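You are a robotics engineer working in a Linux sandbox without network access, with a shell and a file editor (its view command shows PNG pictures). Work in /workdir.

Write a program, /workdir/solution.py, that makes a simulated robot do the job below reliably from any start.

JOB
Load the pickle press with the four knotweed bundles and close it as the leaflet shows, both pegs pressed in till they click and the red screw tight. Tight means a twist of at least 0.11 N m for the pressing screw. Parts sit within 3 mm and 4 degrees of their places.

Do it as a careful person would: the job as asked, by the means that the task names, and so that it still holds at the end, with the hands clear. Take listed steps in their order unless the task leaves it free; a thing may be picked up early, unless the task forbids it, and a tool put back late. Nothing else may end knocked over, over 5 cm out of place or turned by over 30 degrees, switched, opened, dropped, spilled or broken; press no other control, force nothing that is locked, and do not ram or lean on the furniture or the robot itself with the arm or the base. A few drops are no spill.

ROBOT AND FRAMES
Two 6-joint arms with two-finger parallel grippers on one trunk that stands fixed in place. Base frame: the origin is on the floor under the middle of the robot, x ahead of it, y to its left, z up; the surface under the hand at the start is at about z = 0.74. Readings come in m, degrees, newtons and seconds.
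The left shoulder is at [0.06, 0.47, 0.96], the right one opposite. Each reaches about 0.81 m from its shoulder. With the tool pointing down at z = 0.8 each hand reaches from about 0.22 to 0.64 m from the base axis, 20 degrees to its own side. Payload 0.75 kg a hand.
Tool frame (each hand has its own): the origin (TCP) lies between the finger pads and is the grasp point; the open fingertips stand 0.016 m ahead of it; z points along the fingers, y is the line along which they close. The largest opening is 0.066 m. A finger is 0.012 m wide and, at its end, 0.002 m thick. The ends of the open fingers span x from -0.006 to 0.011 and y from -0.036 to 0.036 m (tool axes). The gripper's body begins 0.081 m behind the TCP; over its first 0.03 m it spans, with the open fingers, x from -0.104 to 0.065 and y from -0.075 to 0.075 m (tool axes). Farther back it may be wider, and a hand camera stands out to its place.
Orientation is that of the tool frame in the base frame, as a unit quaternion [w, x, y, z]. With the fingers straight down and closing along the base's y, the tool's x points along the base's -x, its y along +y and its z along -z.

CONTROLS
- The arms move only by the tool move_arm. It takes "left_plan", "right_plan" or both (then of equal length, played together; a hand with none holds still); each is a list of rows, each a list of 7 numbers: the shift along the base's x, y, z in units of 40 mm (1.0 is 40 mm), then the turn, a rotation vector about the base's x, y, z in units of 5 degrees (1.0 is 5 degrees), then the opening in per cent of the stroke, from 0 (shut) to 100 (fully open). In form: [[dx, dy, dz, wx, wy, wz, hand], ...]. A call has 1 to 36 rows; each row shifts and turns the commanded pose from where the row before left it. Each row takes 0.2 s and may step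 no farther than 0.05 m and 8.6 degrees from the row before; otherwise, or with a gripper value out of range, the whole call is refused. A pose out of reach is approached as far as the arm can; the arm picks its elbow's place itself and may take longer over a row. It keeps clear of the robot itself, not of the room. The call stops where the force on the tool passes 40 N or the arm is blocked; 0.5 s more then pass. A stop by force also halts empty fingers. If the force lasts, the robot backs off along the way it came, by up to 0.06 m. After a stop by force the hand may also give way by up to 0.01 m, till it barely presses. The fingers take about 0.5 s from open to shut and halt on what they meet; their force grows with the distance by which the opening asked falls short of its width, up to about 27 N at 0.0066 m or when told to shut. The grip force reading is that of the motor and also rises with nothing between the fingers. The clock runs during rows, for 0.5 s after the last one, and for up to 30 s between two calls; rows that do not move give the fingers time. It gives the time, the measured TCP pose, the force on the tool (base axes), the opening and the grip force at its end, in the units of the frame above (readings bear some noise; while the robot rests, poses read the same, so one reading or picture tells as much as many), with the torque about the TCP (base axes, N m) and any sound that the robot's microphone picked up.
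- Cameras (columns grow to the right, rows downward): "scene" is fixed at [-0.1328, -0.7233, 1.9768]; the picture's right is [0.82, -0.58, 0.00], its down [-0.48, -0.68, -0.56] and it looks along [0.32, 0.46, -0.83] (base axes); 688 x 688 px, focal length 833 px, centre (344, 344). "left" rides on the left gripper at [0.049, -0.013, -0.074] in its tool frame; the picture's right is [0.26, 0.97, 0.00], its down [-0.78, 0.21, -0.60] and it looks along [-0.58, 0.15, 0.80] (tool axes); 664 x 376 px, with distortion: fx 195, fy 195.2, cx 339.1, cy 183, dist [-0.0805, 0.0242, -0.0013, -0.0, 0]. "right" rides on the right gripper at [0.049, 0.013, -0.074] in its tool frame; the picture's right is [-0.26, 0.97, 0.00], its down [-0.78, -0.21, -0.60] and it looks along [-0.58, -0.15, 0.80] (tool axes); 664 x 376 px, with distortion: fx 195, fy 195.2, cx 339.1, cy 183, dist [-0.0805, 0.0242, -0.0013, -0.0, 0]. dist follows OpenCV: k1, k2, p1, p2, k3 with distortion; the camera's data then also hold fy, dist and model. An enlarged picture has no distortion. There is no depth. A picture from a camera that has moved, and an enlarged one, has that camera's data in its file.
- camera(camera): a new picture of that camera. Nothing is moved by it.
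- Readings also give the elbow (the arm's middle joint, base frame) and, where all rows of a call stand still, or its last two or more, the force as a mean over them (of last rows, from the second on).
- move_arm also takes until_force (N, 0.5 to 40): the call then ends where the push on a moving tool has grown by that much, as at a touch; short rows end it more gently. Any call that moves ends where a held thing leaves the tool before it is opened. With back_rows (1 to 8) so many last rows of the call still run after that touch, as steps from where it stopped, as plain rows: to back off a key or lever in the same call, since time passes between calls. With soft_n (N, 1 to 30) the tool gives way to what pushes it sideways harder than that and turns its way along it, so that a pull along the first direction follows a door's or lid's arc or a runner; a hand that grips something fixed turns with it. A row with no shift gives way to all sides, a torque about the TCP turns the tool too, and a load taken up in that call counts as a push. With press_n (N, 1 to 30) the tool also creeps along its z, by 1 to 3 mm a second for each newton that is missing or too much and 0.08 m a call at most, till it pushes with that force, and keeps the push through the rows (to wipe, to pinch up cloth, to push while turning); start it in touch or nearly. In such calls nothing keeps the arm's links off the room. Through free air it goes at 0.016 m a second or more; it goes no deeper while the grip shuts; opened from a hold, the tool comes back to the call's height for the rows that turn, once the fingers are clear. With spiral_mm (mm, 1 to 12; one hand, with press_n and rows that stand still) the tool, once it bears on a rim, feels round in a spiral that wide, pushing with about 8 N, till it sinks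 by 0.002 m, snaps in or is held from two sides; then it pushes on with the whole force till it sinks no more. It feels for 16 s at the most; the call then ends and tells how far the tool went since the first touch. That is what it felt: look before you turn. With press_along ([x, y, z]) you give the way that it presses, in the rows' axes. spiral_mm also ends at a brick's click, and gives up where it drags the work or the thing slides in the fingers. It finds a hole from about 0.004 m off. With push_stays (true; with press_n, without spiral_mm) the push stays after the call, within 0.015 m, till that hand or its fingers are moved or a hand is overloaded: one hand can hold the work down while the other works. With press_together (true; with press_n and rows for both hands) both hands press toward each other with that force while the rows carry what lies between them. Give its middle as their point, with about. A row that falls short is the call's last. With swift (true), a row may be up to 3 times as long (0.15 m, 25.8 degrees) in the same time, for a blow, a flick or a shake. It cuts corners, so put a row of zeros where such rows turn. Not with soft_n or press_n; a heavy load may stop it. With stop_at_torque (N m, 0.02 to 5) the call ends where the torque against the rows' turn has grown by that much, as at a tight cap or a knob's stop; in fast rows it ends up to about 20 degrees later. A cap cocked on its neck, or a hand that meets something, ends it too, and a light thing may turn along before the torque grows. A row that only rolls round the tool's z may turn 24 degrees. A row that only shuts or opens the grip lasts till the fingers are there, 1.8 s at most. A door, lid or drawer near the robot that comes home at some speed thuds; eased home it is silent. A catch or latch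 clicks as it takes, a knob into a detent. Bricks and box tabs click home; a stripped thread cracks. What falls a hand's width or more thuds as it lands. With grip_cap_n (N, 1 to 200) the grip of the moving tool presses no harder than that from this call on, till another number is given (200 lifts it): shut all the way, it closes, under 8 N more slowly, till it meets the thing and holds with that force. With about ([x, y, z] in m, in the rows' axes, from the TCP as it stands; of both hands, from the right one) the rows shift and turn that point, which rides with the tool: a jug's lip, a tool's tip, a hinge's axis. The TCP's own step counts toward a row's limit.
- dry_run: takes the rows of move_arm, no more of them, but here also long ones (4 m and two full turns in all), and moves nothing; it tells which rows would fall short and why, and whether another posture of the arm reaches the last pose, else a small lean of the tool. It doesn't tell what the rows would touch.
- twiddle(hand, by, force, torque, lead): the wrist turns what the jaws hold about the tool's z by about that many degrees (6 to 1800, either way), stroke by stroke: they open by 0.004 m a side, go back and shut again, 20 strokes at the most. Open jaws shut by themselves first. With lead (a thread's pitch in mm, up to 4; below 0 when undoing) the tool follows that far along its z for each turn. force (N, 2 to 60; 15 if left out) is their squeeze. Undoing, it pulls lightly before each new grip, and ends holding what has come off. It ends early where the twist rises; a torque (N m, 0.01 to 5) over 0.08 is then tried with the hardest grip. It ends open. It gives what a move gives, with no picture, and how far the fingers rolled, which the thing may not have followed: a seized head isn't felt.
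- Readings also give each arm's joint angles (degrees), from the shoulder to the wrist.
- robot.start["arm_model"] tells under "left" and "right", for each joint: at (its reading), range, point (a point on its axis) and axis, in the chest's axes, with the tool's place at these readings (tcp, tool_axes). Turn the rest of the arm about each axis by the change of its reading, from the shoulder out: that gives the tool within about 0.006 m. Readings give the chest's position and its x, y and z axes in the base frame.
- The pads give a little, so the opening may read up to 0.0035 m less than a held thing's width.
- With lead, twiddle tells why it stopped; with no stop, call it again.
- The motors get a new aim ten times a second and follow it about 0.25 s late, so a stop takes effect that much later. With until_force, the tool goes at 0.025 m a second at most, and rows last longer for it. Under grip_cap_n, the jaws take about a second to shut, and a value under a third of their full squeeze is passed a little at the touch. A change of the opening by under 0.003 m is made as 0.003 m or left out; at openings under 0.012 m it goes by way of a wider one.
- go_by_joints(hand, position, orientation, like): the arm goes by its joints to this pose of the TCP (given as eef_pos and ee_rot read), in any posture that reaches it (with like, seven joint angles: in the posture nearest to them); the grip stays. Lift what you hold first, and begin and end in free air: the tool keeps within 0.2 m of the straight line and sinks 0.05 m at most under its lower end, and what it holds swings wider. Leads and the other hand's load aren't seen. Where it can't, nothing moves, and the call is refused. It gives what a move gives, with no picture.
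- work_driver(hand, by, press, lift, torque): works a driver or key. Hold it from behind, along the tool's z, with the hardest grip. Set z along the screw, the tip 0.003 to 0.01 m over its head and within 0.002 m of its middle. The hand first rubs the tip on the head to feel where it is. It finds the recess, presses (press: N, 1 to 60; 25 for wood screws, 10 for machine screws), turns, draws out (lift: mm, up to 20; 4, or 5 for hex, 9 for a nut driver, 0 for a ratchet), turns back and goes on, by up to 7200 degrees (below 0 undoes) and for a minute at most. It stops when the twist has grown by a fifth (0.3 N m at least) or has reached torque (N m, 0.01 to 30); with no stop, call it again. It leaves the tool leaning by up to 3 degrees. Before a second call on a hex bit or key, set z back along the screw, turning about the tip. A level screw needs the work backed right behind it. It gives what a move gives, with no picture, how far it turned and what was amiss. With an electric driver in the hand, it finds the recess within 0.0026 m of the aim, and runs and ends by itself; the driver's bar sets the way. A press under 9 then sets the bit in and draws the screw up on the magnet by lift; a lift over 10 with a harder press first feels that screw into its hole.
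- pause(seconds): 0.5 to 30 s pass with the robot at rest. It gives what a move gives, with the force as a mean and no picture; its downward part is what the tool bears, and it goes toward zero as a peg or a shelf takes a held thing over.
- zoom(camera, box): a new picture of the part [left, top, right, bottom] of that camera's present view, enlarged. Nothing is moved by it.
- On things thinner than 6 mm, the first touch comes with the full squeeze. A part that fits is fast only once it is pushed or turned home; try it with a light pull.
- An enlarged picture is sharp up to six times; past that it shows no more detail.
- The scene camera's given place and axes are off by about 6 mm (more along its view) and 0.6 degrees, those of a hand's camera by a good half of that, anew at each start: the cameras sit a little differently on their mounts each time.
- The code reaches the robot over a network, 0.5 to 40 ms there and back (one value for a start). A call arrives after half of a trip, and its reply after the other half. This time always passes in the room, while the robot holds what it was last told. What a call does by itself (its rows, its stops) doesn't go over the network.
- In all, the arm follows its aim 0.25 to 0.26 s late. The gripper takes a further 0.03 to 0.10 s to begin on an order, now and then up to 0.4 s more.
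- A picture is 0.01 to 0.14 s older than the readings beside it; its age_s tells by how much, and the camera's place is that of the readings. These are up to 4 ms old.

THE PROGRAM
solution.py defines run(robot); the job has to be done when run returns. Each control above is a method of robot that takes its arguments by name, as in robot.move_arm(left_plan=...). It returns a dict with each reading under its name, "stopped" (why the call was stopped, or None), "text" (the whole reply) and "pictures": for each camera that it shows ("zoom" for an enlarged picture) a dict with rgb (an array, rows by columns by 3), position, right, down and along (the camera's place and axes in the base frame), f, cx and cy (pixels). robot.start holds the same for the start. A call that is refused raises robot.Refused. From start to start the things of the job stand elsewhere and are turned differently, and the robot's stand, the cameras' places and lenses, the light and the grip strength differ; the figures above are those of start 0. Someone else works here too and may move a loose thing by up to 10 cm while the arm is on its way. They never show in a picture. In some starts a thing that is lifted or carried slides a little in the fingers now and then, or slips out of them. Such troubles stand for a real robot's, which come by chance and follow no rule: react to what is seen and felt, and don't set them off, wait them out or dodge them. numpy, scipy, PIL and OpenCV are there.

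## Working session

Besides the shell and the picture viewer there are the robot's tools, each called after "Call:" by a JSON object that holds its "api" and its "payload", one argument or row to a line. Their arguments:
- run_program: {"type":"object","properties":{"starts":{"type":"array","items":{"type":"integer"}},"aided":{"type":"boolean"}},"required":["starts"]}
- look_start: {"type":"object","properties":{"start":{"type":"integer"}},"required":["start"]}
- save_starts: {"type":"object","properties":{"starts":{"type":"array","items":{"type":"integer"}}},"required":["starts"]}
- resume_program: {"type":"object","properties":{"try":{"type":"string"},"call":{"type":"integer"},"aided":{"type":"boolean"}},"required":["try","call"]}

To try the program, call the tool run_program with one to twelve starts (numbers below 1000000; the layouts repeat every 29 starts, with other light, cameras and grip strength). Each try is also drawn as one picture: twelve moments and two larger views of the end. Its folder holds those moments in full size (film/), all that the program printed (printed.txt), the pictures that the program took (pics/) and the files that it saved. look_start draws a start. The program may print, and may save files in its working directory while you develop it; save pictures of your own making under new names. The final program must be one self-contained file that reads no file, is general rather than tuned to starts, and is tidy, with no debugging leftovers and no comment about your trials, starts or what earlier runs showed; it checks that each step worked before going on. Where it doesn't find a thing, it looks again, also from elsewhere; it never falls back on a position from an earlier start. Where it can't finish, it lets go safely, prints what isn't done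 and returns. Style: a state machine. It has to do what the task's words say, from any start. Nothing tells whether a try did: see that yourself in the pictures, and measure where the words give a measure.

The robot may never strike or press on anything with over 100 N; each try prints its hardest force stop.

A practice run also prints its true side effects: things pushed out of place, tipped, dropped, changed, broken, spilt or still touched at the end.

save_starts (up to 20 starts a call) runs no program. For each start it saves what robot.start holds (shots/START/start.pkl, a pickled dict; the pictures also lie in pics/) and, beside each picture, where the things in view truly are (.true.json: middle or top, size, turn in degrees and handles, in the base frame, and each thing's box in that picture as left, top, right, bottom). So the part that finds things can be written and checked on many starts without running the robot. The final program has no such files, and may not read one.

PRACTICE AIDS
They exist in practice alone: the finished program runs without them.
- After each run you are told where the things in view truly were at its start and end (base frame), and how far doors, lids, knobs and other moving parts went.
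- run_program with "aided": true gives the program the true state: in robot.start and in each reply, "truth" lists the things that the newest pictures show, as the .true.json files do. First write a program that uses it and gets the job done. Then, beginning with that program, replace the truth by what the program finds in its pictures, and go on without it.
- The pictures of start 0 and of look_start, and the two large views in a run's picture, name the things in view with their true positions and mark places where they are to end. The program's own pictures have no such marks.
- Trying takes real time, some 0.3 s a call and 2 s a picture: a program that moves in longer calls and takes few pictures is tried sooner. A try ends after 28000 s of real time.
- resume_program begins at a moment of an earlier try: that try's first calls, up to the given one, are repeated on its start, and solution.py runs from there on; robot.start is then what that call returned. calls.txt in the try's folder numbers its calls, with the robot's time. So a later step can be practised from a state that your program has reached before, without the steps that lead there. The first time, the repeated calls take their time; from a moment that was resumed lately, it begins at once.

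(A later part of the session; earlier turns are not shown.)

```bash
cd /workdir; cat src/i_job.py
```

```text
# ---------------------------------------------------------------- the job

class Seat:
    """A place in the tub's frame (mm), with the poses in which a part may be brought there.

    entry: how far over the seat the part first meets the press
    drops, rolls, aside: from what heights, how far tipped about its y and how far off in x it is let go
    """

    def __init__(self, x, z, entry, yaws=(0, 180), drops=(0,), rolls=(0,), aside=0):
        self.at, self.entry = shift(x, 0, z), entry
        ways = [(drop, roll, yaw) for roll in rolls for drop in drops for yaw in yaws]
        self.poses = np.array([shift(x + aside, 0, z + drop) @ spin(Y, roll) @ spin(UP, yaw)
                               for drop, roll, yaw in ways])
        self.surcharges = np.array([0.1 * (drop - drops[0]) + 0.05 * abs(roll) for drop, roll, _ in ways])


ALL_ROUND = range(0, 360, 15)
GRID_SEAT = Seat(0, 4, 62, drops=(3,))
BUNDLE_SEATS = ([Seat(x, 21.7, 58, drops=(8, 11), rolls=(-6, 6, 0), aside=-np.sign(x)) for x in (60.5, -60.5)]
                + [Seat(x, 21.7, 58, drops=(8, 12, 17)) for x in (23, -23)])
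PLATE_SEAT = Seat(0, 35.4, 31, drops=(3,))
RIM_SEAT = Seat(0, 60.5, 5.5)
PEG_SEATS = [Seat(x, 78, 15.8, ALL_ROUND) for x in (LUG, -LUG)]
SCREW_SEAT = Seat(0, 108.5, 17.6, ALL_ROUND)
WING_GRASPS = [Grasp((0, 0, 0.6), 7, 56, 66, yaw) for yaw in (90, -90)]
FINGERTIP_GRASPS = [Grasp((0, 0, 7.5), 0, 0, 0, yaw, lean) for yaw in range(0, 360, 30) for lean in (-24, -12, 0, 12, 24)]
COVERS = (GRID, PLATE, LID)
THREAD_PITCH = 4 * MM
TIGHT = 0.17


class State(Enum):
    SURVEY = "find the parts"
    TUB = "stand the tub within easy reach"
    GRID = "put the grid into the tub"
    BUNDLES = "lay the four bundles on the grid"
    PLATE = "put the plate on the bundles"
    LID = "put the lid on"
    PEGS = "press both pegs in till they click"
    SCREW = "put the screw into the lid"
    TIGHTEN = "tighten the screw"
    CLEAR = "take the hands away"
    DONE = "nothing"


class PressJob(Worker):
    """Each state's handler does one piece of work and returns the next state, or raises a Setback.

    A part counts as fitted once it has the tub as its carrier.
    """

    PATIENCE = 16

    def __init__(self, robot):
        self.tub, self.lid = Thing("tub", TUB), Thing("lid", LID)
        self.grid, self.plate, self.screw = Thing("grid", GRID), Thing("plate", PLATE), Thing("screw", SCREW)
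        self.bundles = [Thing("bundle", BUNDLE) for _ in BUNDLE_SEATS]
        self.pegs = [Thing("peg", PEG) for _ in PEG_SEATS]
        super().__init__(robot, [
            Thing("leaflet", LEAFLET), Thing("press board", PRESS_BOARD), Thing("bundle board", BUNDLE_BOARD),
            self.tub, self.lid, self.grid, self.plate, self.screw, *self.bundles, *self.pegs])
        self.calibrated, self.clicked, self.straightenings = set(), set(), 0
        self.handlers = {
            State.SURVEY: self.survey, State.TUB: self.place_tub, State.GRID: self.fit_grid,
            State.BUNDLES: self.fit_bundle, State.PLATE: self.fit_plate, State.LID: self.fit_lid,
            State.PEGS: self.fit_peg, State.SCREW: self.fit_screw, State.TIGHTEN: self.tighten,
            State.CLEAR: self.clear}

    def run(self):
        state, setbacks = State.SURVEY, 0
        while state is not State.DONE and setbacks < self.PATIENCE:
            try:
                if setbacks:
                    self.recover()
                if state not in (State.SURVEY, State.CLEAR):
                    self.find()
                state, setbacks = self.handlers[state](), 0
            except (Setback, self.robot.Refused, np.linalg.LinAlgError) as trouble:
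                print(f"Trying to {state.value}: {trouble}")
                setbacks += 1
                self.fumbles += not isinstance(trouble, Slide)
        if state is State.DONE:
            print("The press is loaded and closed, both pegs have clicked and the screw is tight.")
        else:
            self.give_up(state)

    def recover(self):
        """Get clear after a setback, in which the tub may have been nudged."""
        if self.tub.known and self.tub.carrier is None:
            self.map.loosen(self.tub, spread((4, 4, 0), (0, 0, 2.5)))
        for hand in self.hands:
            if hand not in self.parked:
                self.map.loosen(hand, spread(2 * min(self.fumbles, 4), 0.3 * min(self.fumbles, 4)))
                with suppress(Setback):
                    self.retreat(hand)

    def give_up(self, state):
        for hand in self.hands:
            for _ in range(3):
                with suppress(Setback, self.robot.Refused):
                    if hand.load:
                        self.put_aside(hand)
                    self.park(hand)
        states = list(State)
        print("Not done: " + "; ".join(left.value for left in states[states.index(state):-2]))

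    # -- steps common to all parts

    def loose(self, things):
        """Those things that are not fitted yet; if one of them is in a hand or in the tub, just that one."""
        things = [thing for thing in things if thing.carrier is not self.tub]
        return [thing for thing in things if thing.carrier or self.over_tub(thing)][:1] or things

    def over_tub(self, thing):
        return (abs(self.in_tub(thing)[:2, 3]) < [0.11, 0.054]).all()

    def in_tub(self, thing):
        return inverse(self.tub.pose) @ thing.pose

    def vacant(self, seats, things):
        return [seat for seat in seats
                if not any(thing.carrier is self.tub and gap(thing.local, seat.at)[0] < 12 * MM for thing in things)]

    def easiest(self, things, seat):
        """The thing that is most easily brought to a seat."""
        def cost(thing):
            planner = Planner(self.room(thing), self.hands, GRASPS[thing.shape])
            takes = planner.takes(thing)
            return min(planner.direct(takes, puts).cost, 12 + takes.min())

        if len(things) == 1:
            return things[0]
        puts = Planner(self.room(), self.hands, GRASPS[things[0].shape]).puts(
            self.tub.pose @ seat.poses, seat.entry + 25, seat.surcharges)
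        return min(things, key=cost)

    def over(self, hand, goal, height):
        """The tool pose that holds the load some mm over a pose in the tub's frame."""
        return self.tub.pose @ raised(goal, height) @ inverse(hand.load.local)

    def post_watcher(self, hand, tool):
        """Bring the other hand to where it sees the tub, and the load with the tool at a pose. Returns that hand."""
        watcher, at = self.other(hand), tool @ hand.load.local
        obstacles = hand.obstacles(tool)
        middle = (at[:3, 3] + apply(self.tub.pose, RIM_SEAT.at[:3, 3]) / 2) / 1.5
        tools, costs = self.posts(watcher, middle, Room(self.room_for(watcher).obstacles + obstacles + hand.burden(tool)))
        if len(tools) == 0:
            return None
        rays = unit(at[:3, 3] - (tools @ watcher.mount)[:, :3, 3])
        merits = (self.eyes.shares(watcher, tools, hand.load, at, obstacles)
                  + 1.5 * self.eyes.shares(watcher, tools, self.tub, self.tub.pose)
                  + np.minimum(norm(np.cross(rays, unit(at[:3, 3] - (tool @ hand.mount)[:3, 3]))), 0.85)
                  + 0.4 * np.minimum(abs(rays @ tool[:3, 1]), 0.5))
        self.travel(watcher, tools[(merits - costs).argmax()])
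        self.look(watcher, self.tub)
        return watcher

    def see_tub(self, camera):
        """Bring a camera into step with the tub, by its rim and by the grid while that is in sight."""
        bare = self.grid.carrier is self.tub and self.plate.carrier is not self.tub
        return any([self.eyes.observe(camera, thing) for thing in [self.tub] + [self.grid] * bare])

    def sight(self, hand, watcher=None, hole=None):
        """Measure the load against the tub, or against a hole in it, with both hands' cameras."""
        thing, tub_seen, load_seen = hand.load, [], []
        for camera in filter(None, (watcher, hand)):
            if hole is not None:
                tub_seen.append(self.eyes.pinpoint(camera, self.tub, apply(self.tub.pose, hole)))
            else:
                tub_seen.append(thing is self.lid or self.see_tub(camera))
            load_seen.append(self.see_load(camera, hand))
        if not any(load_seen) or thing.shape in COVERS and not (load_seen[0] or self.fumbles > 2):
            raise Setback(f"the {thing.name} is not to be made out in the fingers")
        if not any(tub_seen) and not (thing.shape in COVERS and self.fumbles > 0):
            raise Setback("the tub is not to be seen")

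    def hover(self, hand, watcher, goal, height, tolerance, hole=None):
        """Hold the load lined up (within a tolerance, mm) some mm over a pose in the tub's frame."""
        thing = hand.load
        marks = thing.shape.bounds if hole is None else np.array([thing.shape.points[:, 2].min() * UP, 0 * UP])
        for attempt in range(7):
            level = height + (0 if attempt else 9)
            self.settle(hand, self.over(hand, goal, level + 14), self.over(hand, goal, level), tries=min(2 + attempt, 4))
            self.sight(hand, watcher, hole)
            distance, angle = gap(inverse(hand.grasp.tool), thing.local)
            if distance > 5 * MM or angle > 7:
                raise Slide(f"the {thing.name} has slid in the fingers")
            misses = (apply(self.in_tub(thing), marks) - apply(goal, marks)) / MM - level * UP
            if (attempt or tolerance > 2) and abs(misses * [1, 1, 0.3]).max() < tolerance * (0.85 + 0.15 * attempt):
                return
        raise Setback(f"the {thing.name} could not be lined up")

    def bring(self, thing, seat, margin, tolerance, hole=None):
        """Fetch a thing and hold it a margin (mm) short of entering at its seat.

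        Returns the hand, the watching hand if there is one, and the pose aimed at in the tub's frame.
        """
        plan = self.fetch(thing, self.tub.pose @ seat.poses, seat.entry + 25, seat.surcharges)
        hand, goal = plan.hand, seat.poses[plan.choice]
        height = seat.entry + margin - (goal[2, 3] - seat.at[2, 3]) / MM
        watcher = self.post_watcher(hand, self.over(hand, goal, height))
        if not watcher:
            self.park(self.other(hand))
        if thing.shape not in COVERS or not watcher:
            self.face(hand, self.tub, self.over(hand, goal, height + 20))
            self.look(hand, self.tub)
        self.travel(hand, self.over(hand, goal, height + 25))
        self.map.loosen(thing, spread((1.5, 0.1, 1.5), (0.3, 2, 0.3), hand.pose))
        self.hover(hand, watcher, goal, height, tolerance, hole)
        return hand, watcher, goal

    def enter_tub(self, hand, goal, heights):
        """Lower the load into the tub through some heights (mm) over its goal."""
        if self.lower(hand, self.over(hand, goal, 0), heights) > heights[-1] + 4:
            self.line(hand, raised(hand.pose, 15))
            raise Setback(f"the {hand.load.name} caught on the tub")

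    def sits(self, thing, cameras, seat, within):
        """Look at a part that was let go at its seat. Tells whether it is within (mm, degrees) of it."""
        local = self.in_tub(thing)
        flat = moved(spin(UP, yaw_of(local)), np.r_[local[:2, 3], seat.at[2, 3]])
        self.map.enter(thing, self.tub.pose @ flat, spread((1.5, 1.5, 0.5), (0.7, 0.7, 1.5)), self.tub, self.tub)
        self.map.loosen(self.tub, spread((1, 1, 0), (0, 0, 0.6)))
        if not any([self.see_tub(camera) and self.eyes.observe(camera, thing) for camera in cameras if camera]):
            return False
        distance, angle = min((gap(thing.local, seat.at @ spin(UP, yaw)) for yaw in (0, 180)), key=lambda off: off[1])
        return distance < within[0] * MM and angle < within[1]

    def review(self, thing, hand, watcher, seat, within):
        """Count a part as fitted if it is seen to sit in its place."""
        self.face(hand, thing, hand.pose, 1.0)
        if not self.sits(thing, (hand, watcher), seat, within):
            self.map.enter(thing, thing.pose, spread(1, 1), beside=thing)
            raise Setback(f"the {thing.name} does not sit in its place")

    def lay(self, hand, watcher, goal):
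        """Let the load go at a pose in the tub's frame, just over its seat, so that nothing is dragged along."""
        marks = hand.load.shape.bounds
        for _ in range(3):
            self.settle(hand, self.over(hand, goal, 8), self.over(hand, goal, 0), within=0.8 * MM, tries=3)
            self.sight(hand, watcher)
            misses = (apply(self.in_tub(hand.load), marks) - apply(goal, marks)) / MM
            if abs(misses.mean(0) * [1, 1, 0.4]).max() < 0.8 and abs(misses[:, :2]).max() < 1.8:
                break
        else:
            if norm(misses.mean(0)[:2]) > 2.3 and self.fumbles < 3:
                raise Setback(f"the {hand.load.name} does not come to its place")
        self.let_go(hand)

    def fit_flat(self, thing, seat):
        """Put the grid or the plate into the tub."""
        hand, watcher, goal = self.bring(thing, seat, 11, 1.1)
        self.enter_tub(hand, goal, seat.entry - np.array([3, 9, 17]))
        self.see_load(hand, hand)
        if angle_between(self.in_tub(thing)[:3, 2], UP) > 5:
            raise Setback(f"the {thing.name} is askew")
        self.enter_tub(hand, goal, [height for height in (32, 18, 6) if height < seat.entry - 17])
        self.sight(hand, watcher)
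        self.lay(hand, watcher, goal)
        self.review(thing, hand, watcher, seat, (4.5, 3.5))

    # -- states

    def survey(self):
        for hand in self.hands:
            if hand not in self.calibrated:
                if not hand.calibrate() and self.fumbles < 4:
                    self.line(hand, moved(hand.pose, 0.025 * X))
                    raise Setback(f"the {hand.name} camera could not make out its fingers")
                self.calibrated.add(hand)
        self.find()
        return State.TUB

    def efforts(self, sites):
        """How awkward the rest of the job would be with the tub at each of some sites."""
        home = pose(at=TABLE * UP)
        steps = [(self.grid, GRID_SEAT), *zip(self.bundles, BUNDLE_SEATS), (self.plate, PLATE_SEAT),
                 (self.lid, RIM_SEAT), *zip(self.pegs, PEG_SEATS), (self.screw, SCREW_SEAT)]
        wings = np.array([SCREW_SEAT.at @ spin(UP, yaw) @ WING_GRASPS[0].tool for yaw in (0, 120, 240)])
        total = np.minimum(2 * np.min([strain(hand, sites[:, None] @ wings, 50) for hand in self.hands], (0, 2)), 60)
        total += 10 * np.exp(-self.room(self.tub).leeway(apply(sites, TUB.skin)) / (25 * MM))
        for thing, seat in steps:
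            planner = Planner(Room([(TUB, home)]), self.hands, GRASPS[thing.shape])
            takes = np.minimum(Planner(self.room(thing), self.hands, planner.grasps).takes(thing), 8)
            goals = seat.poses[::2] if thing.shape.period == 360 else seat.poses[-2:]
            fits = np.array([planner.misfits[g] + planner.place_cost(home @ goals[0], g) if np.isfinite(misfit)
                             else np.inf for g, misfit in enumerate(planner.misfits)])
            usable = np.isfinite(fits)
            tools = sites[:, None, None] @ goals[:, None] @ planner.tools[usable]
            costs = [strain(hand, tools, seat.entry + 25) + (fits + take)[usable] for hand, take in zip(self.hands, takes)]
            total += np.minimum(np.min(costs, (0, 2, 3)), 30)
        return total

    def place_tub(self):
        tub = self.tub
        sites = self.stages(tub, range(-110, 81, 27), range(-90, 91, 30), 20)
        sites = sites[:len(sites) // 2]
        efforts = self.efforts(np.vstack([tub.pose[None], sites]))
        extra = efforts - efforts.min()
        if tub.carrier is None and extra[0] < 6:
            return State.GRID
        sites = np.vstack([sites, sites @ spin(UP, 180)])
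        plan = self.fetch(tub, sites, 32, np.tile(extra[1:], 2))
        self.set_down(plan.hand, sites[plan.choice])
        self.face(plan.hand, tub, plan.hand.pose)
        self.look(plan.hand, tub)
        return State.GRID

    def fit_grid(self):
        self.fit_flat(self.grid, GRID_SEAT)
        return State.BUNDLES

    def fit_bundle(self):
        seats, bundles = self.vacant(BUNDLE_SEATS, self.bundles), self.loose(self.bundles)
        if not seats:
            return State.PLATE if self.straightenings >= 6 or self.bundles_lie_right() else State.BUNDLES
        bundle = self.easiest(bundles, seats[0])
        if bundle.carrier is None and self.over_tub(bundle):
            self.see_tub(self.inspect(bundle))
            seat = min(seats, key=lambda seat: gap(seat.at, self.in_tub(bundle))[0])
            if self.in_tub(bundle)[2, 3] < seat.at[2, 3] + 5 * MM and self.fumbles < 4:
                self.straighten(bundle, seat)
                return State.BUNDLES
        hand, watcher, goal = self.bring(bundle, seats[0], 7, 2.5)
        self.enter_tub(hand, goal, (38, 22, 8))
        self.sight(hand, watcher)
        self.lay(hand, watcher, goal)
        self.review(bundle, hand, watcher, seats[0], self.bundle_tolerance())
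        return State.BUNDLES

    def bundle_tolerance(self):
        """How far (mm, degrees) a bundle may seem to lie off; less is asked the more has been tried."""
        return np.add((2.5, 3.4), 0.15 * self.straightenings + 4 * (self.straightenings >= 6))

    def bundles_lie_right(self):
        """Look over all four bundles. Those that are off their places count as loose again."""
        self.map.loosen(self.grid, spread((1.5, 1.5, 0), (0, 0, 1)))
        hand = self.inspect(self.tub)
        for bundle in self.bundles:
            seat = min(BUNDLE_SEATS, key=lambda seat: gap(seat.at, bundle.local)[0])
            if not self.sits(bundle, [hand], seat, self.bundle_tolerance() + 0.3):
                self.map.enter(bundle, bundle.pose, spread(1, 1), beside=bundle)
                return False
        return True

    def straighten(self, bundle, seat):
        """Set right a bundle that lies in its bay but off its place."""
        planner = Planner(self.room(bundle), self.hands, BAY_GRASPS)
        goals = self.tub.pose @ seat.poses
        plan = planner.direct(3 * planner.takes(bundle), planner.puts(goals, 30, seat.surcharges))
        self.straightenings += 1
        if self.straightenings > 6:
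            self.map.enter(bundle, bundle.pose, spread(0, 0), beside=bundle, carrier=self.tub)
            return
        if np.isinf(plan.cost):
            raise Setback("no hand can straighten the bundle")
        hand = plan.hand
        self.take(plan, bundle, 12)
        revised = self.onward(hand, goals, 30, seat.surcharges)
        goal = seat.poses[(revised if np.isfinite(revised.cost) else plan).choice]
        watcher = self.post_watcher(hand, hand.pose)
        self.sight(hand, watcher)
        self.lay(hand, watcher, goal)
        self.review(bundle, hand, watcher, seat, self.bundle_tolerance())

    def fit_plate(self):
        self.fit_flat(self.plate, PLATE_SEAT)
        return State.LID

    def lid_is_down(self):
        """Whether all of the lid's lip has sunk into the tub."""
        corners = apply(self.in_tub(self.lid), block(79, 49, (0, 0)))
        return corners[:, 2].max() < RIM_SEAT.at[2, 3] + 2.7 * MM

    def fit_lid(self):
        tub, lid = self.tub, self.lid
        hand, watcher, goal = self.bring(lid, RIM_SEAT, 10, 1.3)
        self.line(hand, self.over(hand, goal, 5))
        for _ in range(3):
            hand.arm.feel(-hand.local[2, :3], 8, 4)
            self.check(hand)
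            self.map.loosen(lid, spread(0.5, 1))
            self.sight(hand, watcher)
            if self.lid_is_down():
                break
        else:
            self.map.loosen(tub, spread((7, 7, 0), (0, 0, 3)))
            self.line(hand, raised(hand.pose, 30))
            self.travel(hand, moved(hand.pose, 0.13 * unit((hand.arm.shoulder - hand.pose[:3, 3]) * [1, 1, 0])))
            raise Setback("the lid did not sink into the tub")
        self.let_go(hand)
        self.map.loosen(lid, spread(1, 0.7))
        seen = [self.eyes.observe(camera, lid) for camera in (watcher, hand) if camera]
        if not (any(seen) and self.lid_is_down()):
            raise Setback("the lid does not sit in its place")
        level = moved(spin(UP, yaw_of(lid.pose @ inverse(goal))), np.r_[lid.pose[:2, 3], tub.pose[2, 3]])
        self.map.enter(tub, level, spread((1, 1, 1.5), 0.7), beside=lid)
        tub.shape = LIDDED_TUB
        self.things.remove(lid)
        return State.PEGS

    def plug(self, thing, seat):
        """Bring a peg or the screw to its hole and put its tip in. Returns what bring does."""
        hole = seat.at[:3, 3] + (seat.entry * MM + thing.shape.points[:, 2].min()) * UP
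        hand, watcher, goal = self.bring(thing, seat, 5, 0.9, hole)
        for _ in range(3):
            heights = seat.entry - np.array([0, 3, 6, 9])
            if self.lower(hand, self.over(hand, goal, 0), heights) < seat.entry - 3.5:
                return hand, watcher, goal
            self.hover(hand, watcher, goal, seat.entry + 5, 0.9, hole)
        raise Setback(f"the {thing.name} did not find its hole")

    def push_till_click(self, hand, target):
        """Push straight down over a tool pose, harder and harder and with a wiggle. Tells whether a click was heard."""
        arm = hand.arm
        arm.heard = ""
        for force in range(6, 28, 3):
            forces = 3.5 * (force > 10) * np.array([X, Y, -X, -Y, 0 * X]) - force * UP
            there = moved(target, (hand.pose[2, 3] - target[2, 3]) * UP)
            pushed = arm.push(hand.as_read(there), forces @ hand.local[:3, :3])
            clicked = "snap" in arm.heard or "click" in arm.heard
            if clicked or not pushed or hand.pose[2, 3] < target[2, 3] - 9 * MM:
                break
        arm.resync()
        self.check(hand)
        return clicked

    def make_sure_it_is_in(self, hand, watcher, seat):
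        """Keep hold of a peg or the screw, and lift it off, unless it is seen to stand in its hole."""
        thing = hand.load
        self.map.loosen(thing, spread((2, 0.2, 2), (1, 8, 1), hand.pose))
        self.map.loosen(self.tub, spread((2, 2, 0), (0, 0, 1.5)))
        with suppress(Setback):
            self.sight(hand, watcher)
            local = self.in_tub(thing)
            if angle_between(local[:3, 2], UP) < 12 and local[2, 3] < seat.at[2, 3] + (seat.entry - 4) * MM:
                return
        self.line(hand, raised(hand.pose, 25))
        raise Setback(f"the {thing.name} did not go into its hole")

    def stand_in_hole(self, thing, seat, hand, watcher):
        """Let go of a peg or the screw in its hole, and see that it stands there."""
        self.let_go(hand)
        local = self.in_tub(thing)
        upright = moved(spin(UP, yaw_of(local)), np.r_[seat.at[:2, 3], local[2, 3]])
        self.map.enter(thing, self.tub.pose @ upright, spread((0.7, 0.7, 2.5), 2.5), beside=self.tub, carrier=self.tub)
        self.map.loosen(self.tub, spread((3, 3, 0), (0, 0, 2)))
        seen = [self.eyes.observe(camera, self.tub) and self.eyes.observe(camera, thing)
                for camera in (watcher, hand) if camera]
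        return any(seen) and gap(thing.local, seat.at)[0] < 12 * MM

    def press_peg(self, peg):
        """Press a peg that stands in its hole home with the fingertips."""
        planner = Planner(self.room(peg), self.hands, FINGERTIP_GRASPS)
        costs = planner.takes(peg)
        if np.isinf(costs.min()):
            raise Setback("no hand can press on the peg")
        h, g = np.unravel_index(costs.argmin(), costs.shape)
        hand, tips = self.hands[h], planner.tools[g]
        self.park(self.other(hand))
        self.face(hand, self.tub, raised(peg.pose @ tips, 50))
        self.look(hand, self.tub)
        hand.arm.grip(2 * MM)
        self.travel(hand, raised(peg.pose @ tips, 26))
        self.look(hand, self.tub)
        self.settle(hand, raised(peg.pose @ tips, 24), raised(peg.pose @ tips, 10))
        self.lower(hand, peg.pose @ tips, (2, -1, -4))
        clicked = self.push_till_click(hand, raised(peg.pose @ tips, -5))
        depth = (peg.pose @ tips)[2, 3] - hand.pose[2, 3]
        self.line(hand, raised(hand.pose, 45))
        peg.local = moved(peg.local, -depth * UP)
        self.map.loosen(peg, spread((0.5, 0.5, 2), 1))
        self.map.loosen(self.tub, spread((3, 3, 0), (0, 0, 2)))
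        self.look(hand, self.tub)
        if not clicked and not (self.eyes.observe(hand, peg) and peg.local[2, 3] < PEG_SEATS[0].at[2, 3] + 2 * MM):
            raise Setback("the peg did not click")
        self.clicked.add(peg)

    def fit_peg(self):
        standing = [peg for peg in self.pegs if peg.carrier is self.tub and peg not in self.clicked]
        seats = self.vacant(PEG_SEATS, self.pegs)
        if standing:
            self.press_peg(standing[0])
        elif seats:
            peg = self.easiest(self.loose(self.pegs), seats[0])
            hand, watcher, goal = self.plug(peg, seats[0])
            if self.push_till_click(hand, self.over(hand, goal, 0)):
                self.clicked.add(peg)
            else:
                self.make_sure_it_is_in(hand, watcher, seats[0])
            if not self.stand_in_hole(peg, seats[0], hand, watcher) and peg not in self.clicked:
                self.map.forget(peg)
                raise Setback("the peg does not stand in its hole")
        return State.PEGS if standing or seats else State.SCREW

    def fit_screw(self):
        hand, watcher, goal = self.plug(self.screw, SCREW_SEAT)
        if self.lower(hand, self.over(hand, goal, 0), (5, 2, -1, -4, -7), give=4) > 5:
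            raise Setback("the screw stuck in its hole")
        hand.arm.resync()
        if not self.stand_in_hole(self.screw, SCREW_SEAT, hand, watcher):
            self.map.forget(self.screw)
            raise Setback("the screw does not stand in its hole")
        return State.TIGHTEN

    def screw_axis(self):
        return self.tub.pose @ moved(spin(UP, yaw_of(self.screw.local)), self.screw.local[2, 3] * UP)

    def tighten(self):
        """Turn the screw by its wings, half a turn at a time, till it holds against the twist."""
        tub, screw = self.tub, self.screw
        options = [(strain(hand, self.screw_axis() @ grasp.tool, 50), hand, grasp.tool) for hand in self.hands
                   for grasp in WING_GRASPS
                   if -166 < hand.arm.postures(hand.as_read(self.screw_axis() @ grasp.tool))[5] < 16]
        if not options:
            raise Setback("no hand reaches the screw from above")
        _, hand, wings = min(options, key=lambda option: option[0])
        arm = hand.arm
        self.park(self.other(hand))
        self.retreat(hand)
        arm.grip(Arm.OPEN)
        self.face(hand, tub, raised(self.screw_axis() @ wings, 50))
        self.look(hand, tub)
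        self.travel(hand, raised(self.screw_axis() @ wings, 42))
        self.look(hand, tub)
        self.map.loosen(screw, spread((0.3, 0.3, 1), (0.5, 0.5, 3)))
        if not self.eyes.observe(hand, screw):
            raise Setback("the screw is not to be made out")
        self.settle(hand, raised(self.screw_axis() @ wings, 36), raised(self.screw_axis() @ wings, 21))
        push = 2 * MM
        for _ in range(14):
            self.line(hand, self.screw_axis() @ wings)
            if abs(arm.grip(0) - 55.5 * MM) > 3 * MM:
                arm.grip(Arm.OPEN)
                raise Setback("the fingers did not close on the screw's wings")
            start, before = arm.posture[5], tub.pose
            held = inverse(hand.pose) @ screw.pose
            degrees = min(180, 140 - start)
            tight = arm.twist(arm.commanded @ shift(x=2.6), degrees, THREAD_PITCH * degrees / 360 + push, TIGHT)
            at = hand.pose @ held
            arm.grip(Arm.OPEN)
            self.map.loosen(tub, spread((2, 2, 0), (0, 0, 5)))
            self.look(hand, tub)
            along = (yaw_of(before) - yaw_of(tub.pose) + 180) % 360 - 180
            sunk = THREAD_PITCH * (arm.posture[5] - start - along) / 360
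            screw.local = moved(spin(UP, yaw_of(inverse(tub.pose) @ at)), (screw.local[2, 3] - sunk) * UP)
            self.map.loosen(screw, spread((0.3, 0.3, 1), (0.5, 0.5, 2)))
            self.eyes.observe(hand, screw)
            if tight and screw.local[2, 3] < SCREW_SEAT.at[2, 3] - 7 * MM:
                self.line(hand, raised(hand.pose, 45))
                return State.CLEAR
            push = min(push + 4 * MM * (along > 5), 10 * MM)
            wings = wings if arm.posture[5] < 16 else spin(UP, 180) @ wings
            self.check(hand, arm.follow([arm.postures(hand.as_read(raised(self.screw_axis() @ wings, 3)))]))
        raise Setback("the screw does not get tight")

    def clear(self):
        for hand in self.hands:
            self.park(hand)
        return State.DONE


def run(robot):
    PressJob(robot).run()
```

```bash
cd /workdir; cat src/h_skills.py
```

```text
# ---------------------------------------------------------------- handling things

class Worker:
    """Finds, takes, carries and sets down the things on the table."""

    def __init__(self, robot, things):
        self.robot, self.things = robot, things
        self.hands = [Hand(robot, side) for side in ("left", "right")]
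        self.scene = Camera(robot, "scene", camera_pose(robot.start["pictures"]["scene"]))
        self.eyes = Eyes([self.scene, *self.hands], things)
        self.map = self.eyes.map
        self.parked, self.blocked_spots = set(), []
        self.fumbles, self.chance = 0, np.random.default_rng(0)

    def other(self, hand):
        return self.hands[1 - self.hands.index(hand)]

    def station(self):
        """The frame on the table midway between the boards, with its y towards the bundle board."""
        left, right = (next(thing.pose[:3, 3] for thing in self.things if thing.shape is shape) for shape in BOARDS)
        return pose(align(Y, (left - right) * [1, 1, 0]), np.r_[(left + right)[:2] / 2, TABLE])

    def room(self, *ignored):
        """The room for planning with both arms folded away, and without some things."""
        obstacles = [(ROBOT_BODY, np.eye(4))]
        if all(thing.known for thing in self.things if thing.shape in BOARDS):
            obstacles.append((NEXT_TABLE, self.station()))
        for thing in self.things:
            if not isinstance(thing.root, Hand) and thing not in ignored and thing.root not in ignored:
                at = thing.pose if thing.known else thing.last_seen if thing.local is None else None
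                obstacles += [] if at is None else [(thing.shape, at)]
        return Room(obstacles)

    def room_for(self, hand):
        """All that is in a hand's way just now."""
        other = self.other(hand)
        return Room(self.room().obstacles + other.obstacles(other.pose) + other.burden(other.pose))

    def clearances(self, hand, tools, room=None):
        """The least gap that a hand and its load would have at some tool poses; minus infinity out of reach."""
        gaps = np.full(len(tools), -np.inf)
        within = hand.arm.slack(hand.arm.postures(hand.as_read(tools))) > -3
        opening = max(hand.arm.width, hand.arm.opening)
        gaps[within] = (room or self.room_for(hand)).clearance(tools[within], opening, hand.load_points())
        return gaps

    # -- moving

    def check(self, hand, got_through=True):
        """Make sure after a move that it was not stopped and that the load is still there."""
        load = hand.load
        if load and hand.arm.width < max(0.9 * hand.grasp.width - 6 * MM, 0.5 * MM):
            self.map.forget(load)
            hand.load, load.last_seen[2, 3] = None, TABLE + load.shape.rest[2, 3]
            raise Setback(f"the {load.name} slipped out of the fingers")
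        if not got_through:
            raise Setback(f"the {hand.name} arm was held back: {hand.arm.trouble}")

    def line(self, hand, target):
        self.check(hand, hand.arm.line(hand.as_read(target)))

    def settle(self, hand, start, target, **limits):
        self.check(hand, hand.arm.settle(hand.as_read(start), hand.as_read(target), **limits))

    def retreat(self, hand):
        """Draw a hand out from among things, upwards or backwards."""
        back, options = -hand.pose[:3, 2], []
        for way in (UP, unit(UP + back), back):
            tools = np.array([moved(hand.pose, mm * MM * way) for mm in range(0, 121, 10)])
            gaps = np.minimum(self.clearances(hand, tools), 14 * MM)
            end = gaps.argmax()
            options.append((gaps[end] + 3 * np.minimum(gaps[:end + 1], MM).sum() - 3 * MM * (end + 1), end, tools[end]))
        _, end, target = max(options, key=lambda option: option[0])
        if end:
            self.line(hand, target)

    def travel(self, hand, target):
        self.parked.discard(hand)
        try:
            corners = free_way(self.room_for(hand), hand, target)
        except Setback:
            self.retreat(hand)
            corners = free_way(self.room_for(hand), hand, target)
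        self.check(hand, hand.arm.follow(corners + corners[-1:] * 2))

    def park(self, hand):
        """Fold an arm back, off the table and out of the scene camera's way."""
        if hand not in self.parked:
            inward = -np.sign(hand.arm.shoulder[1])
            rest = moved(spin(UP, 80 * inward) @ DOWN, hand.arm.shoulder + [0.03, 0.23 * inward, 0.04])
            self.travel(hand, hand.true(rest))
            self.parked.add(hand)

    # -- looking

    def look(self, hand, thing):
        """See a loose thing from where a hand is. If it is no longer in its place, look round for it."""
        if self.eyes.observe(hand, thing):
            return
        middle = thing.pose[:2, 3]
        self.map.forget(thing)
        self.eyes.search(hand, [thing], np.array([middle - 0.13, middle + 0.13]))
        raise Setback(f"the {thing.name} is not where it was")

    def face(self, hand, thing, near, toll=2.0):
        """Go to a free pose about a working pose from which a hand sees a thing well; toll weighs its distance."""
        across = unit(near[:3, 1] * [1, 1, 0])
        offsets = np.array([up * UP + side * across + ahead * np.cross(UP, across) for up in (0, 0.03, 0.07, 0.12)
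                            for side in np.linspace(-0.1, 0.1, 5) for ahead in np.linspace(-0.12, 0.12, 7)])
        tools = np.array([moved(near, offset) for offset in offsets])
        free = self.clearances(hand, tools) > 6 * MM
        if not free.any():
            raise Setback(f"the {hand.name} hand has nowhere to look from")
        merits = self.eyes.shares(hand, tools[free], thing, thing.pose) - toll * norm(offsets[free])
        self.travel(hand, tools[free][merits.argmax()])

    def posts(self, hand, point, room):
        """Free poses from which an empty hand's camera bears on a point, and how awkward each is."""
        bearing = np.degrees(np.arctan2(*(point - hand.arm.shoulder)[1::-1]))
        options = [(abs(swing) / 300 + abs(slope - 42) / 100 + distance / 500,
                    moved(spin(UP, bearing + swing) @ spin(Y, slope - 75) @ DOWN, point)
                    @ spin(Y, -15) @ shift(z=-distance - 74) @ spin(Y, 15) @ shift(-49, 0, 74))
                   for swing in range(-60, 61, 20) for slope in (30, 42, 54) for distance in (150, 190, 240)]
        costs, tools = (np.array(part) for part in zip(*options))
        hand.arm.opening = Arm.OPEN
        free = self.clearances(hand, tools, room) > 35 * MM
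        return tools[free], costs[free]

    def overlook(self, spot):
        """Bring the nearer free hand to where it sees a spot on the table. Returns that hand, or None."""
        for hand in sorted(self.hands, key=lambda hand: norm(hand.arm.shoulder[:2] - spot)):
            if not hand.load:
                self.park(self.other(hand))
                tools, costs = self.posts(hand, np.r_[spot, TABLE + 0.04], self.room_for(hand))
                if len(tools):
                    whim = self.chance.uniform(0, 0.12 * self.fumbles, len(costs))
                    self.travel(hand, tools[(costs + whim - 3 * tools[:, 2, 3]).argmin()])
                    return hand
        return None

    def inspect(self, thing):
        """Take a fresh look at a loose thing from near by. Returns the hand that looked."""
        hand = self.overlook(thing.pose[:2, 3])
        if not hand:
            raise Setback(f"no hand can look at the {thing.name}")
        self.map.loosen(thing, spread((3, 3, 1), 3))
        self.look(hand, thing)
        return hand

    def find(self):
        """Look for all things whose places are not known: with the scene camera, then from the hands."""
        def missing():
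            return [thing for thing in self.things if thing.local is None]

        if not missing():
            return
        for hand in self.hands:
            if not hand.load:
                self.park(hand)
        leniency = min(0.1 + 0.02 * self.fumbles, 0.25)
        if self.eyes.search(self.scene, missing(), WORK_AREA, leniency):
            return
        spots = [thing.last_seen[:2, 3] for thing in missing() if thing.last_seen is not None]
        if any(thing.shape is BUNDLE for thing in missing()):
            spots += [(0.55, 0.4), (0.36, 0.4), (0.42, 0.05), (0.55, -0.3), (0.36, -0.4)]
        else:
            spots += [(0.55, -0.3), (0.36, -0.4), (0.42, 0.05), (0.55, 0.4), (0.36, 0.4)]
        for spot in np.array(spots):
            hand = self.overlook(spot)
            if hand and self.eyes.search(hand, missing(), np.clip([spot - 0.22, spot + 0.22], *WORK_AREA), leniency):
                return
        raise Setback("not found: " + ", ".join(thing.name for thing in missing()))

    # -- taking and letting go

    def take(self, plan, thing, lift=25):
        """Pick a thing up as planned, by some mm, and see how it lies in the fingers."""
        hand, grasp = plan.hand, plan.grasp

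        def tool(back):
            return backed(thing.pose @ grasp.tool, back)

        self.park(self.other(hand))
        self.retreat(hand)
        hand.arm.grip(grasp.opening)
        thing.misses.append((hand, grasp))
        self.face(hand, thing, tool(70), 1.5)
        self.look(hand, thing)
        self.travel(hand, tool(45))
        self.settle(hand, tool(45), tool(28), within=2 * MM, tries=2)
        self.look(hand, thing)
        self.settle(hand, tool(32), tool(18), within=MM, tries=4)
        self.line(hand, tool(0))
        if norm(hand.arm.lag()) > 4 * MM:
            self.line(hand, tool(45))
            self.map.loosen(thing, spread((4, 4, 1), (1, 1, 6)))
            raise Setback(f"the fingers met something on the way to the {thing.name}")
        self.eyes.observe(hand, thing)
        seen = inverse(hand.pose) @ thing.pose
        width = hand.arm.grip(0)
        if not -4.5 * MM < width - grasp.width < 4 * MM or width < 0.5 * MM:
            hand.arm.grip(max(grasp.opening, width + 5 * MM))
            self.line(hand, tool(45))
            self.map.loosen(thing, spread((8, 8, 1), (2, 2, 10)))
            raise Setback(f"the fingers did not close on the {thing.name} as they should")
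        thing.misses.pop()
        planned = inverse(grasp.tool)
        hand.grasp, self.fumbles = copy(grasp), 0
        self.hold(hand, thing, nudged(planned, twist_to(planned, seen) * [1, 0, 1, 0, 1, 0]) @ grasp.snap)
        self.line(hand, raised(hand.pose, lift))
        self.see_load(hand, hand)

    def hold(self, hand, thing, local):
        """Note that the fingers have closed on a thing, about at a pose in the tool frame."""
        play = 1.2 + 0.04 / thing.shape.radius
        self.map.enter(thing, hand.pose @ local, spread((1, 0.5, 1), play, hand.pose), beside=hand, carrier=hand)
        hand.load = thing

    def see_load(self, camera, hand):
        """Measure how a hand's load lies in its fingers. Tells whether the camera could make it out."""
        self.map.loosen(hand.load, spread((0.35, 0.1, 0.35), (0.2, 0.4, 0.2), hand.pose))
        return self.eyes.observe(camera, hand.load)

    def lower(self, hand, target, heights, give=3.0):
        """Go down through some heights (mm) over a tool pose till something holds the hand up. Tells its height."""
        sag = min(-hand.arm.lag()[2], 0)
        for height in heights:
            self.line(hand, raised(target, height))
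            if -hand.arm.lag()[2] - sag > give * MM:
                break
        return (hand.pose[2, 3] - target[2, 3]) / MM

    def release(self, hand):
        """Open the fingers. The load stays on the map as a loose thing."""
        self.map.enter(hand.load, hand.load.pose, spread(0, 0), beside=hand.load)
        hand.load = None
        hand.arm.grip(max(hand.grasp.freed, hand.arm.width + 4 * MM))

    def let_go(self, hand):
        tool = hand.pose
        self.release(hand)
        self.line(hand, backed(tool, 45))

    def stages(self, thing, xs=range(-130, 121, 42), ys=range(-480, 481, 48), step=30):
        """Poses in which a thing would lie flat and free on the table or a board."""
        shape, station, found = thing.shape, self.station(), []
        for x in xs:
            for y in ys:
                for yaw in range(0, shape.period, step):
                    at = station @ shift(x, y) @ spin(UP, yaw) @ shape.rest
                    outline = apply(at, grown(shape.skin, 10 * MM))
                    heights = self.eyes.support(outline)
                    if (np.ptp(heights) == 0 and apply(inverse(station), outline)[:, 0].min() > -0.17
                            and all(norm(at[:2, 3] - spot) > 0.025 for spot in self.blocked_spots)):
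                        found.append(moved(at, UP * (heights[0] - TABLE)))
        found = np.reshape(found, (-1, 4, 4))
        leeway = self.room(thing).leeway(apply(found, shape.skin))
        found = found[leeway >= min(18 * MM, leeway.max(initial=0) - 4 * MM)]
        return np.vstack([found, found @ spin(UP, 180)]) if shape.period == 180 else found

    def set_down(self, hand, goal):
        """Lay the load down at a free place."""
        thing = hand.load

        def tool(height):
            return raised(goal @ inverse(thing.local), height)

        self.park(self.other(hand))
        self.travel(hand, tool(32))
        self.see_load(hand, hand)
        self.settle(hand, tool(32), tool(18), within=2 * MM, tries=2)
        self.see_load(hand, hand)
        if self.lower(hand, tool(0), (8, 4, 0, -3, -6, -9, -12)) > 5 + len(self.blocked_spots):
            self.blocked_spots.append(goal[:2, 3])
            self.line(hand, tool(32))
            raise Setback(f"the {thing.name} met something on the way down")
        self.map.loosen(thing, spread((0, 0, 2), 0))
        self.map.touch(thing, goal[2, 3])
        self.let_go(hand)
        thing.local = pose(goal[:3, :3], np.r_[thing.pose[:2, 3], goal[2, 3]])
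        self.map.loosen(thing, spread((3, 3, 0.5), (1, 1, 4)))

    def onward(self, hand, goals, lift, surcharges=0):
        """The plan for putting a load, as it now lies in the fingers, at one of some goals."""
        hand.grasp.tool = inverse(hand.load.local)
        planner = Planner(self.room(), [hand], [hand.grasp])
        planner.misfits[:] = 0
        return planner.direct(0, planner.puts(goals, lift, surcharges))

    def put_aside(self, hand):
        """Set a load down near the middle of the table."""
        stages = self.stages(hand.load)
        plan = self.onward(hand, stages, 32, 8 * norm(stages[:, :2, 3] - self.station()[:2, 3]))
        if np.isinf(plan.cost):
            raise Setback(f"there is no place to put the {hand.load.name} down")
        self.set_down(hand, stages[plan.choice])

    def first_leg(self, thing, goals, lift, surcharges):
        """How best to take a loose thing towards one of some goals, and where to set it down on the way, if at all."""
        for grasps in (GRASPS[thing.shape], [grasp.narrowed() for grasp in GRASPS[thing.shape]]):
            planner = Planner(self.room(thing), self.hands, grasps)
            takes, puts = planner.takes(thing), planner.puts(goals, lift, surcharges)
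            plan = planner.direct(takes, puts)
            if plan.cost >= 9 and np.isfinite(takes).any():
                stages = self.stages(thing)
                relay = planner.relay(takes, puts, stages, 30 + 50 * norm(stages[:, :2, 3] - goals[0, :2, 3]))
                if relay.cost + 1 < plan.cost:
                    return relay, stages[relay.choice]
            if np.isfinite(plan.cost):
                return plan, None
        self.inspect(thing)
        raise Setback(f"no hand can bring the {thing.name} to its place")

    def fetch(self, thing, goals, lift, surcharges=0):
        """Get a thing into a hand that can put it at one of some goals, by way of the table if need be."""
        for hand in self.hands:
            if hand.load is thing and self.fumbles < 3:
                self.see_load(hand, hand)
                plan = self.onward(hand, goals, lift, surcharges)
                if plan.cost < 12:
                    return plan
            if hand.load:
                self.put_aside(hand)
        for _ in range(3):
            plan, stage = self.first_leg(thing, goals, lift, surcharges)
            self.take(plan, thing)
            if stage is not None:
                self.set_down(plan.hand, stage)
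                continue
            revised = self.onward(plan.hand, goals, lift, surcharges)
            if np.isfinite(revised.cost):
                return revised
            distance, angle = gap(plan.grasp.tool, revised.grasp.tool)
            if distance < 4 * MM and angle < 9:
                return plan
            self.put_aside(plan.hand)
        raise Setback(f"the {thing.name} does not come to lie handily")
```

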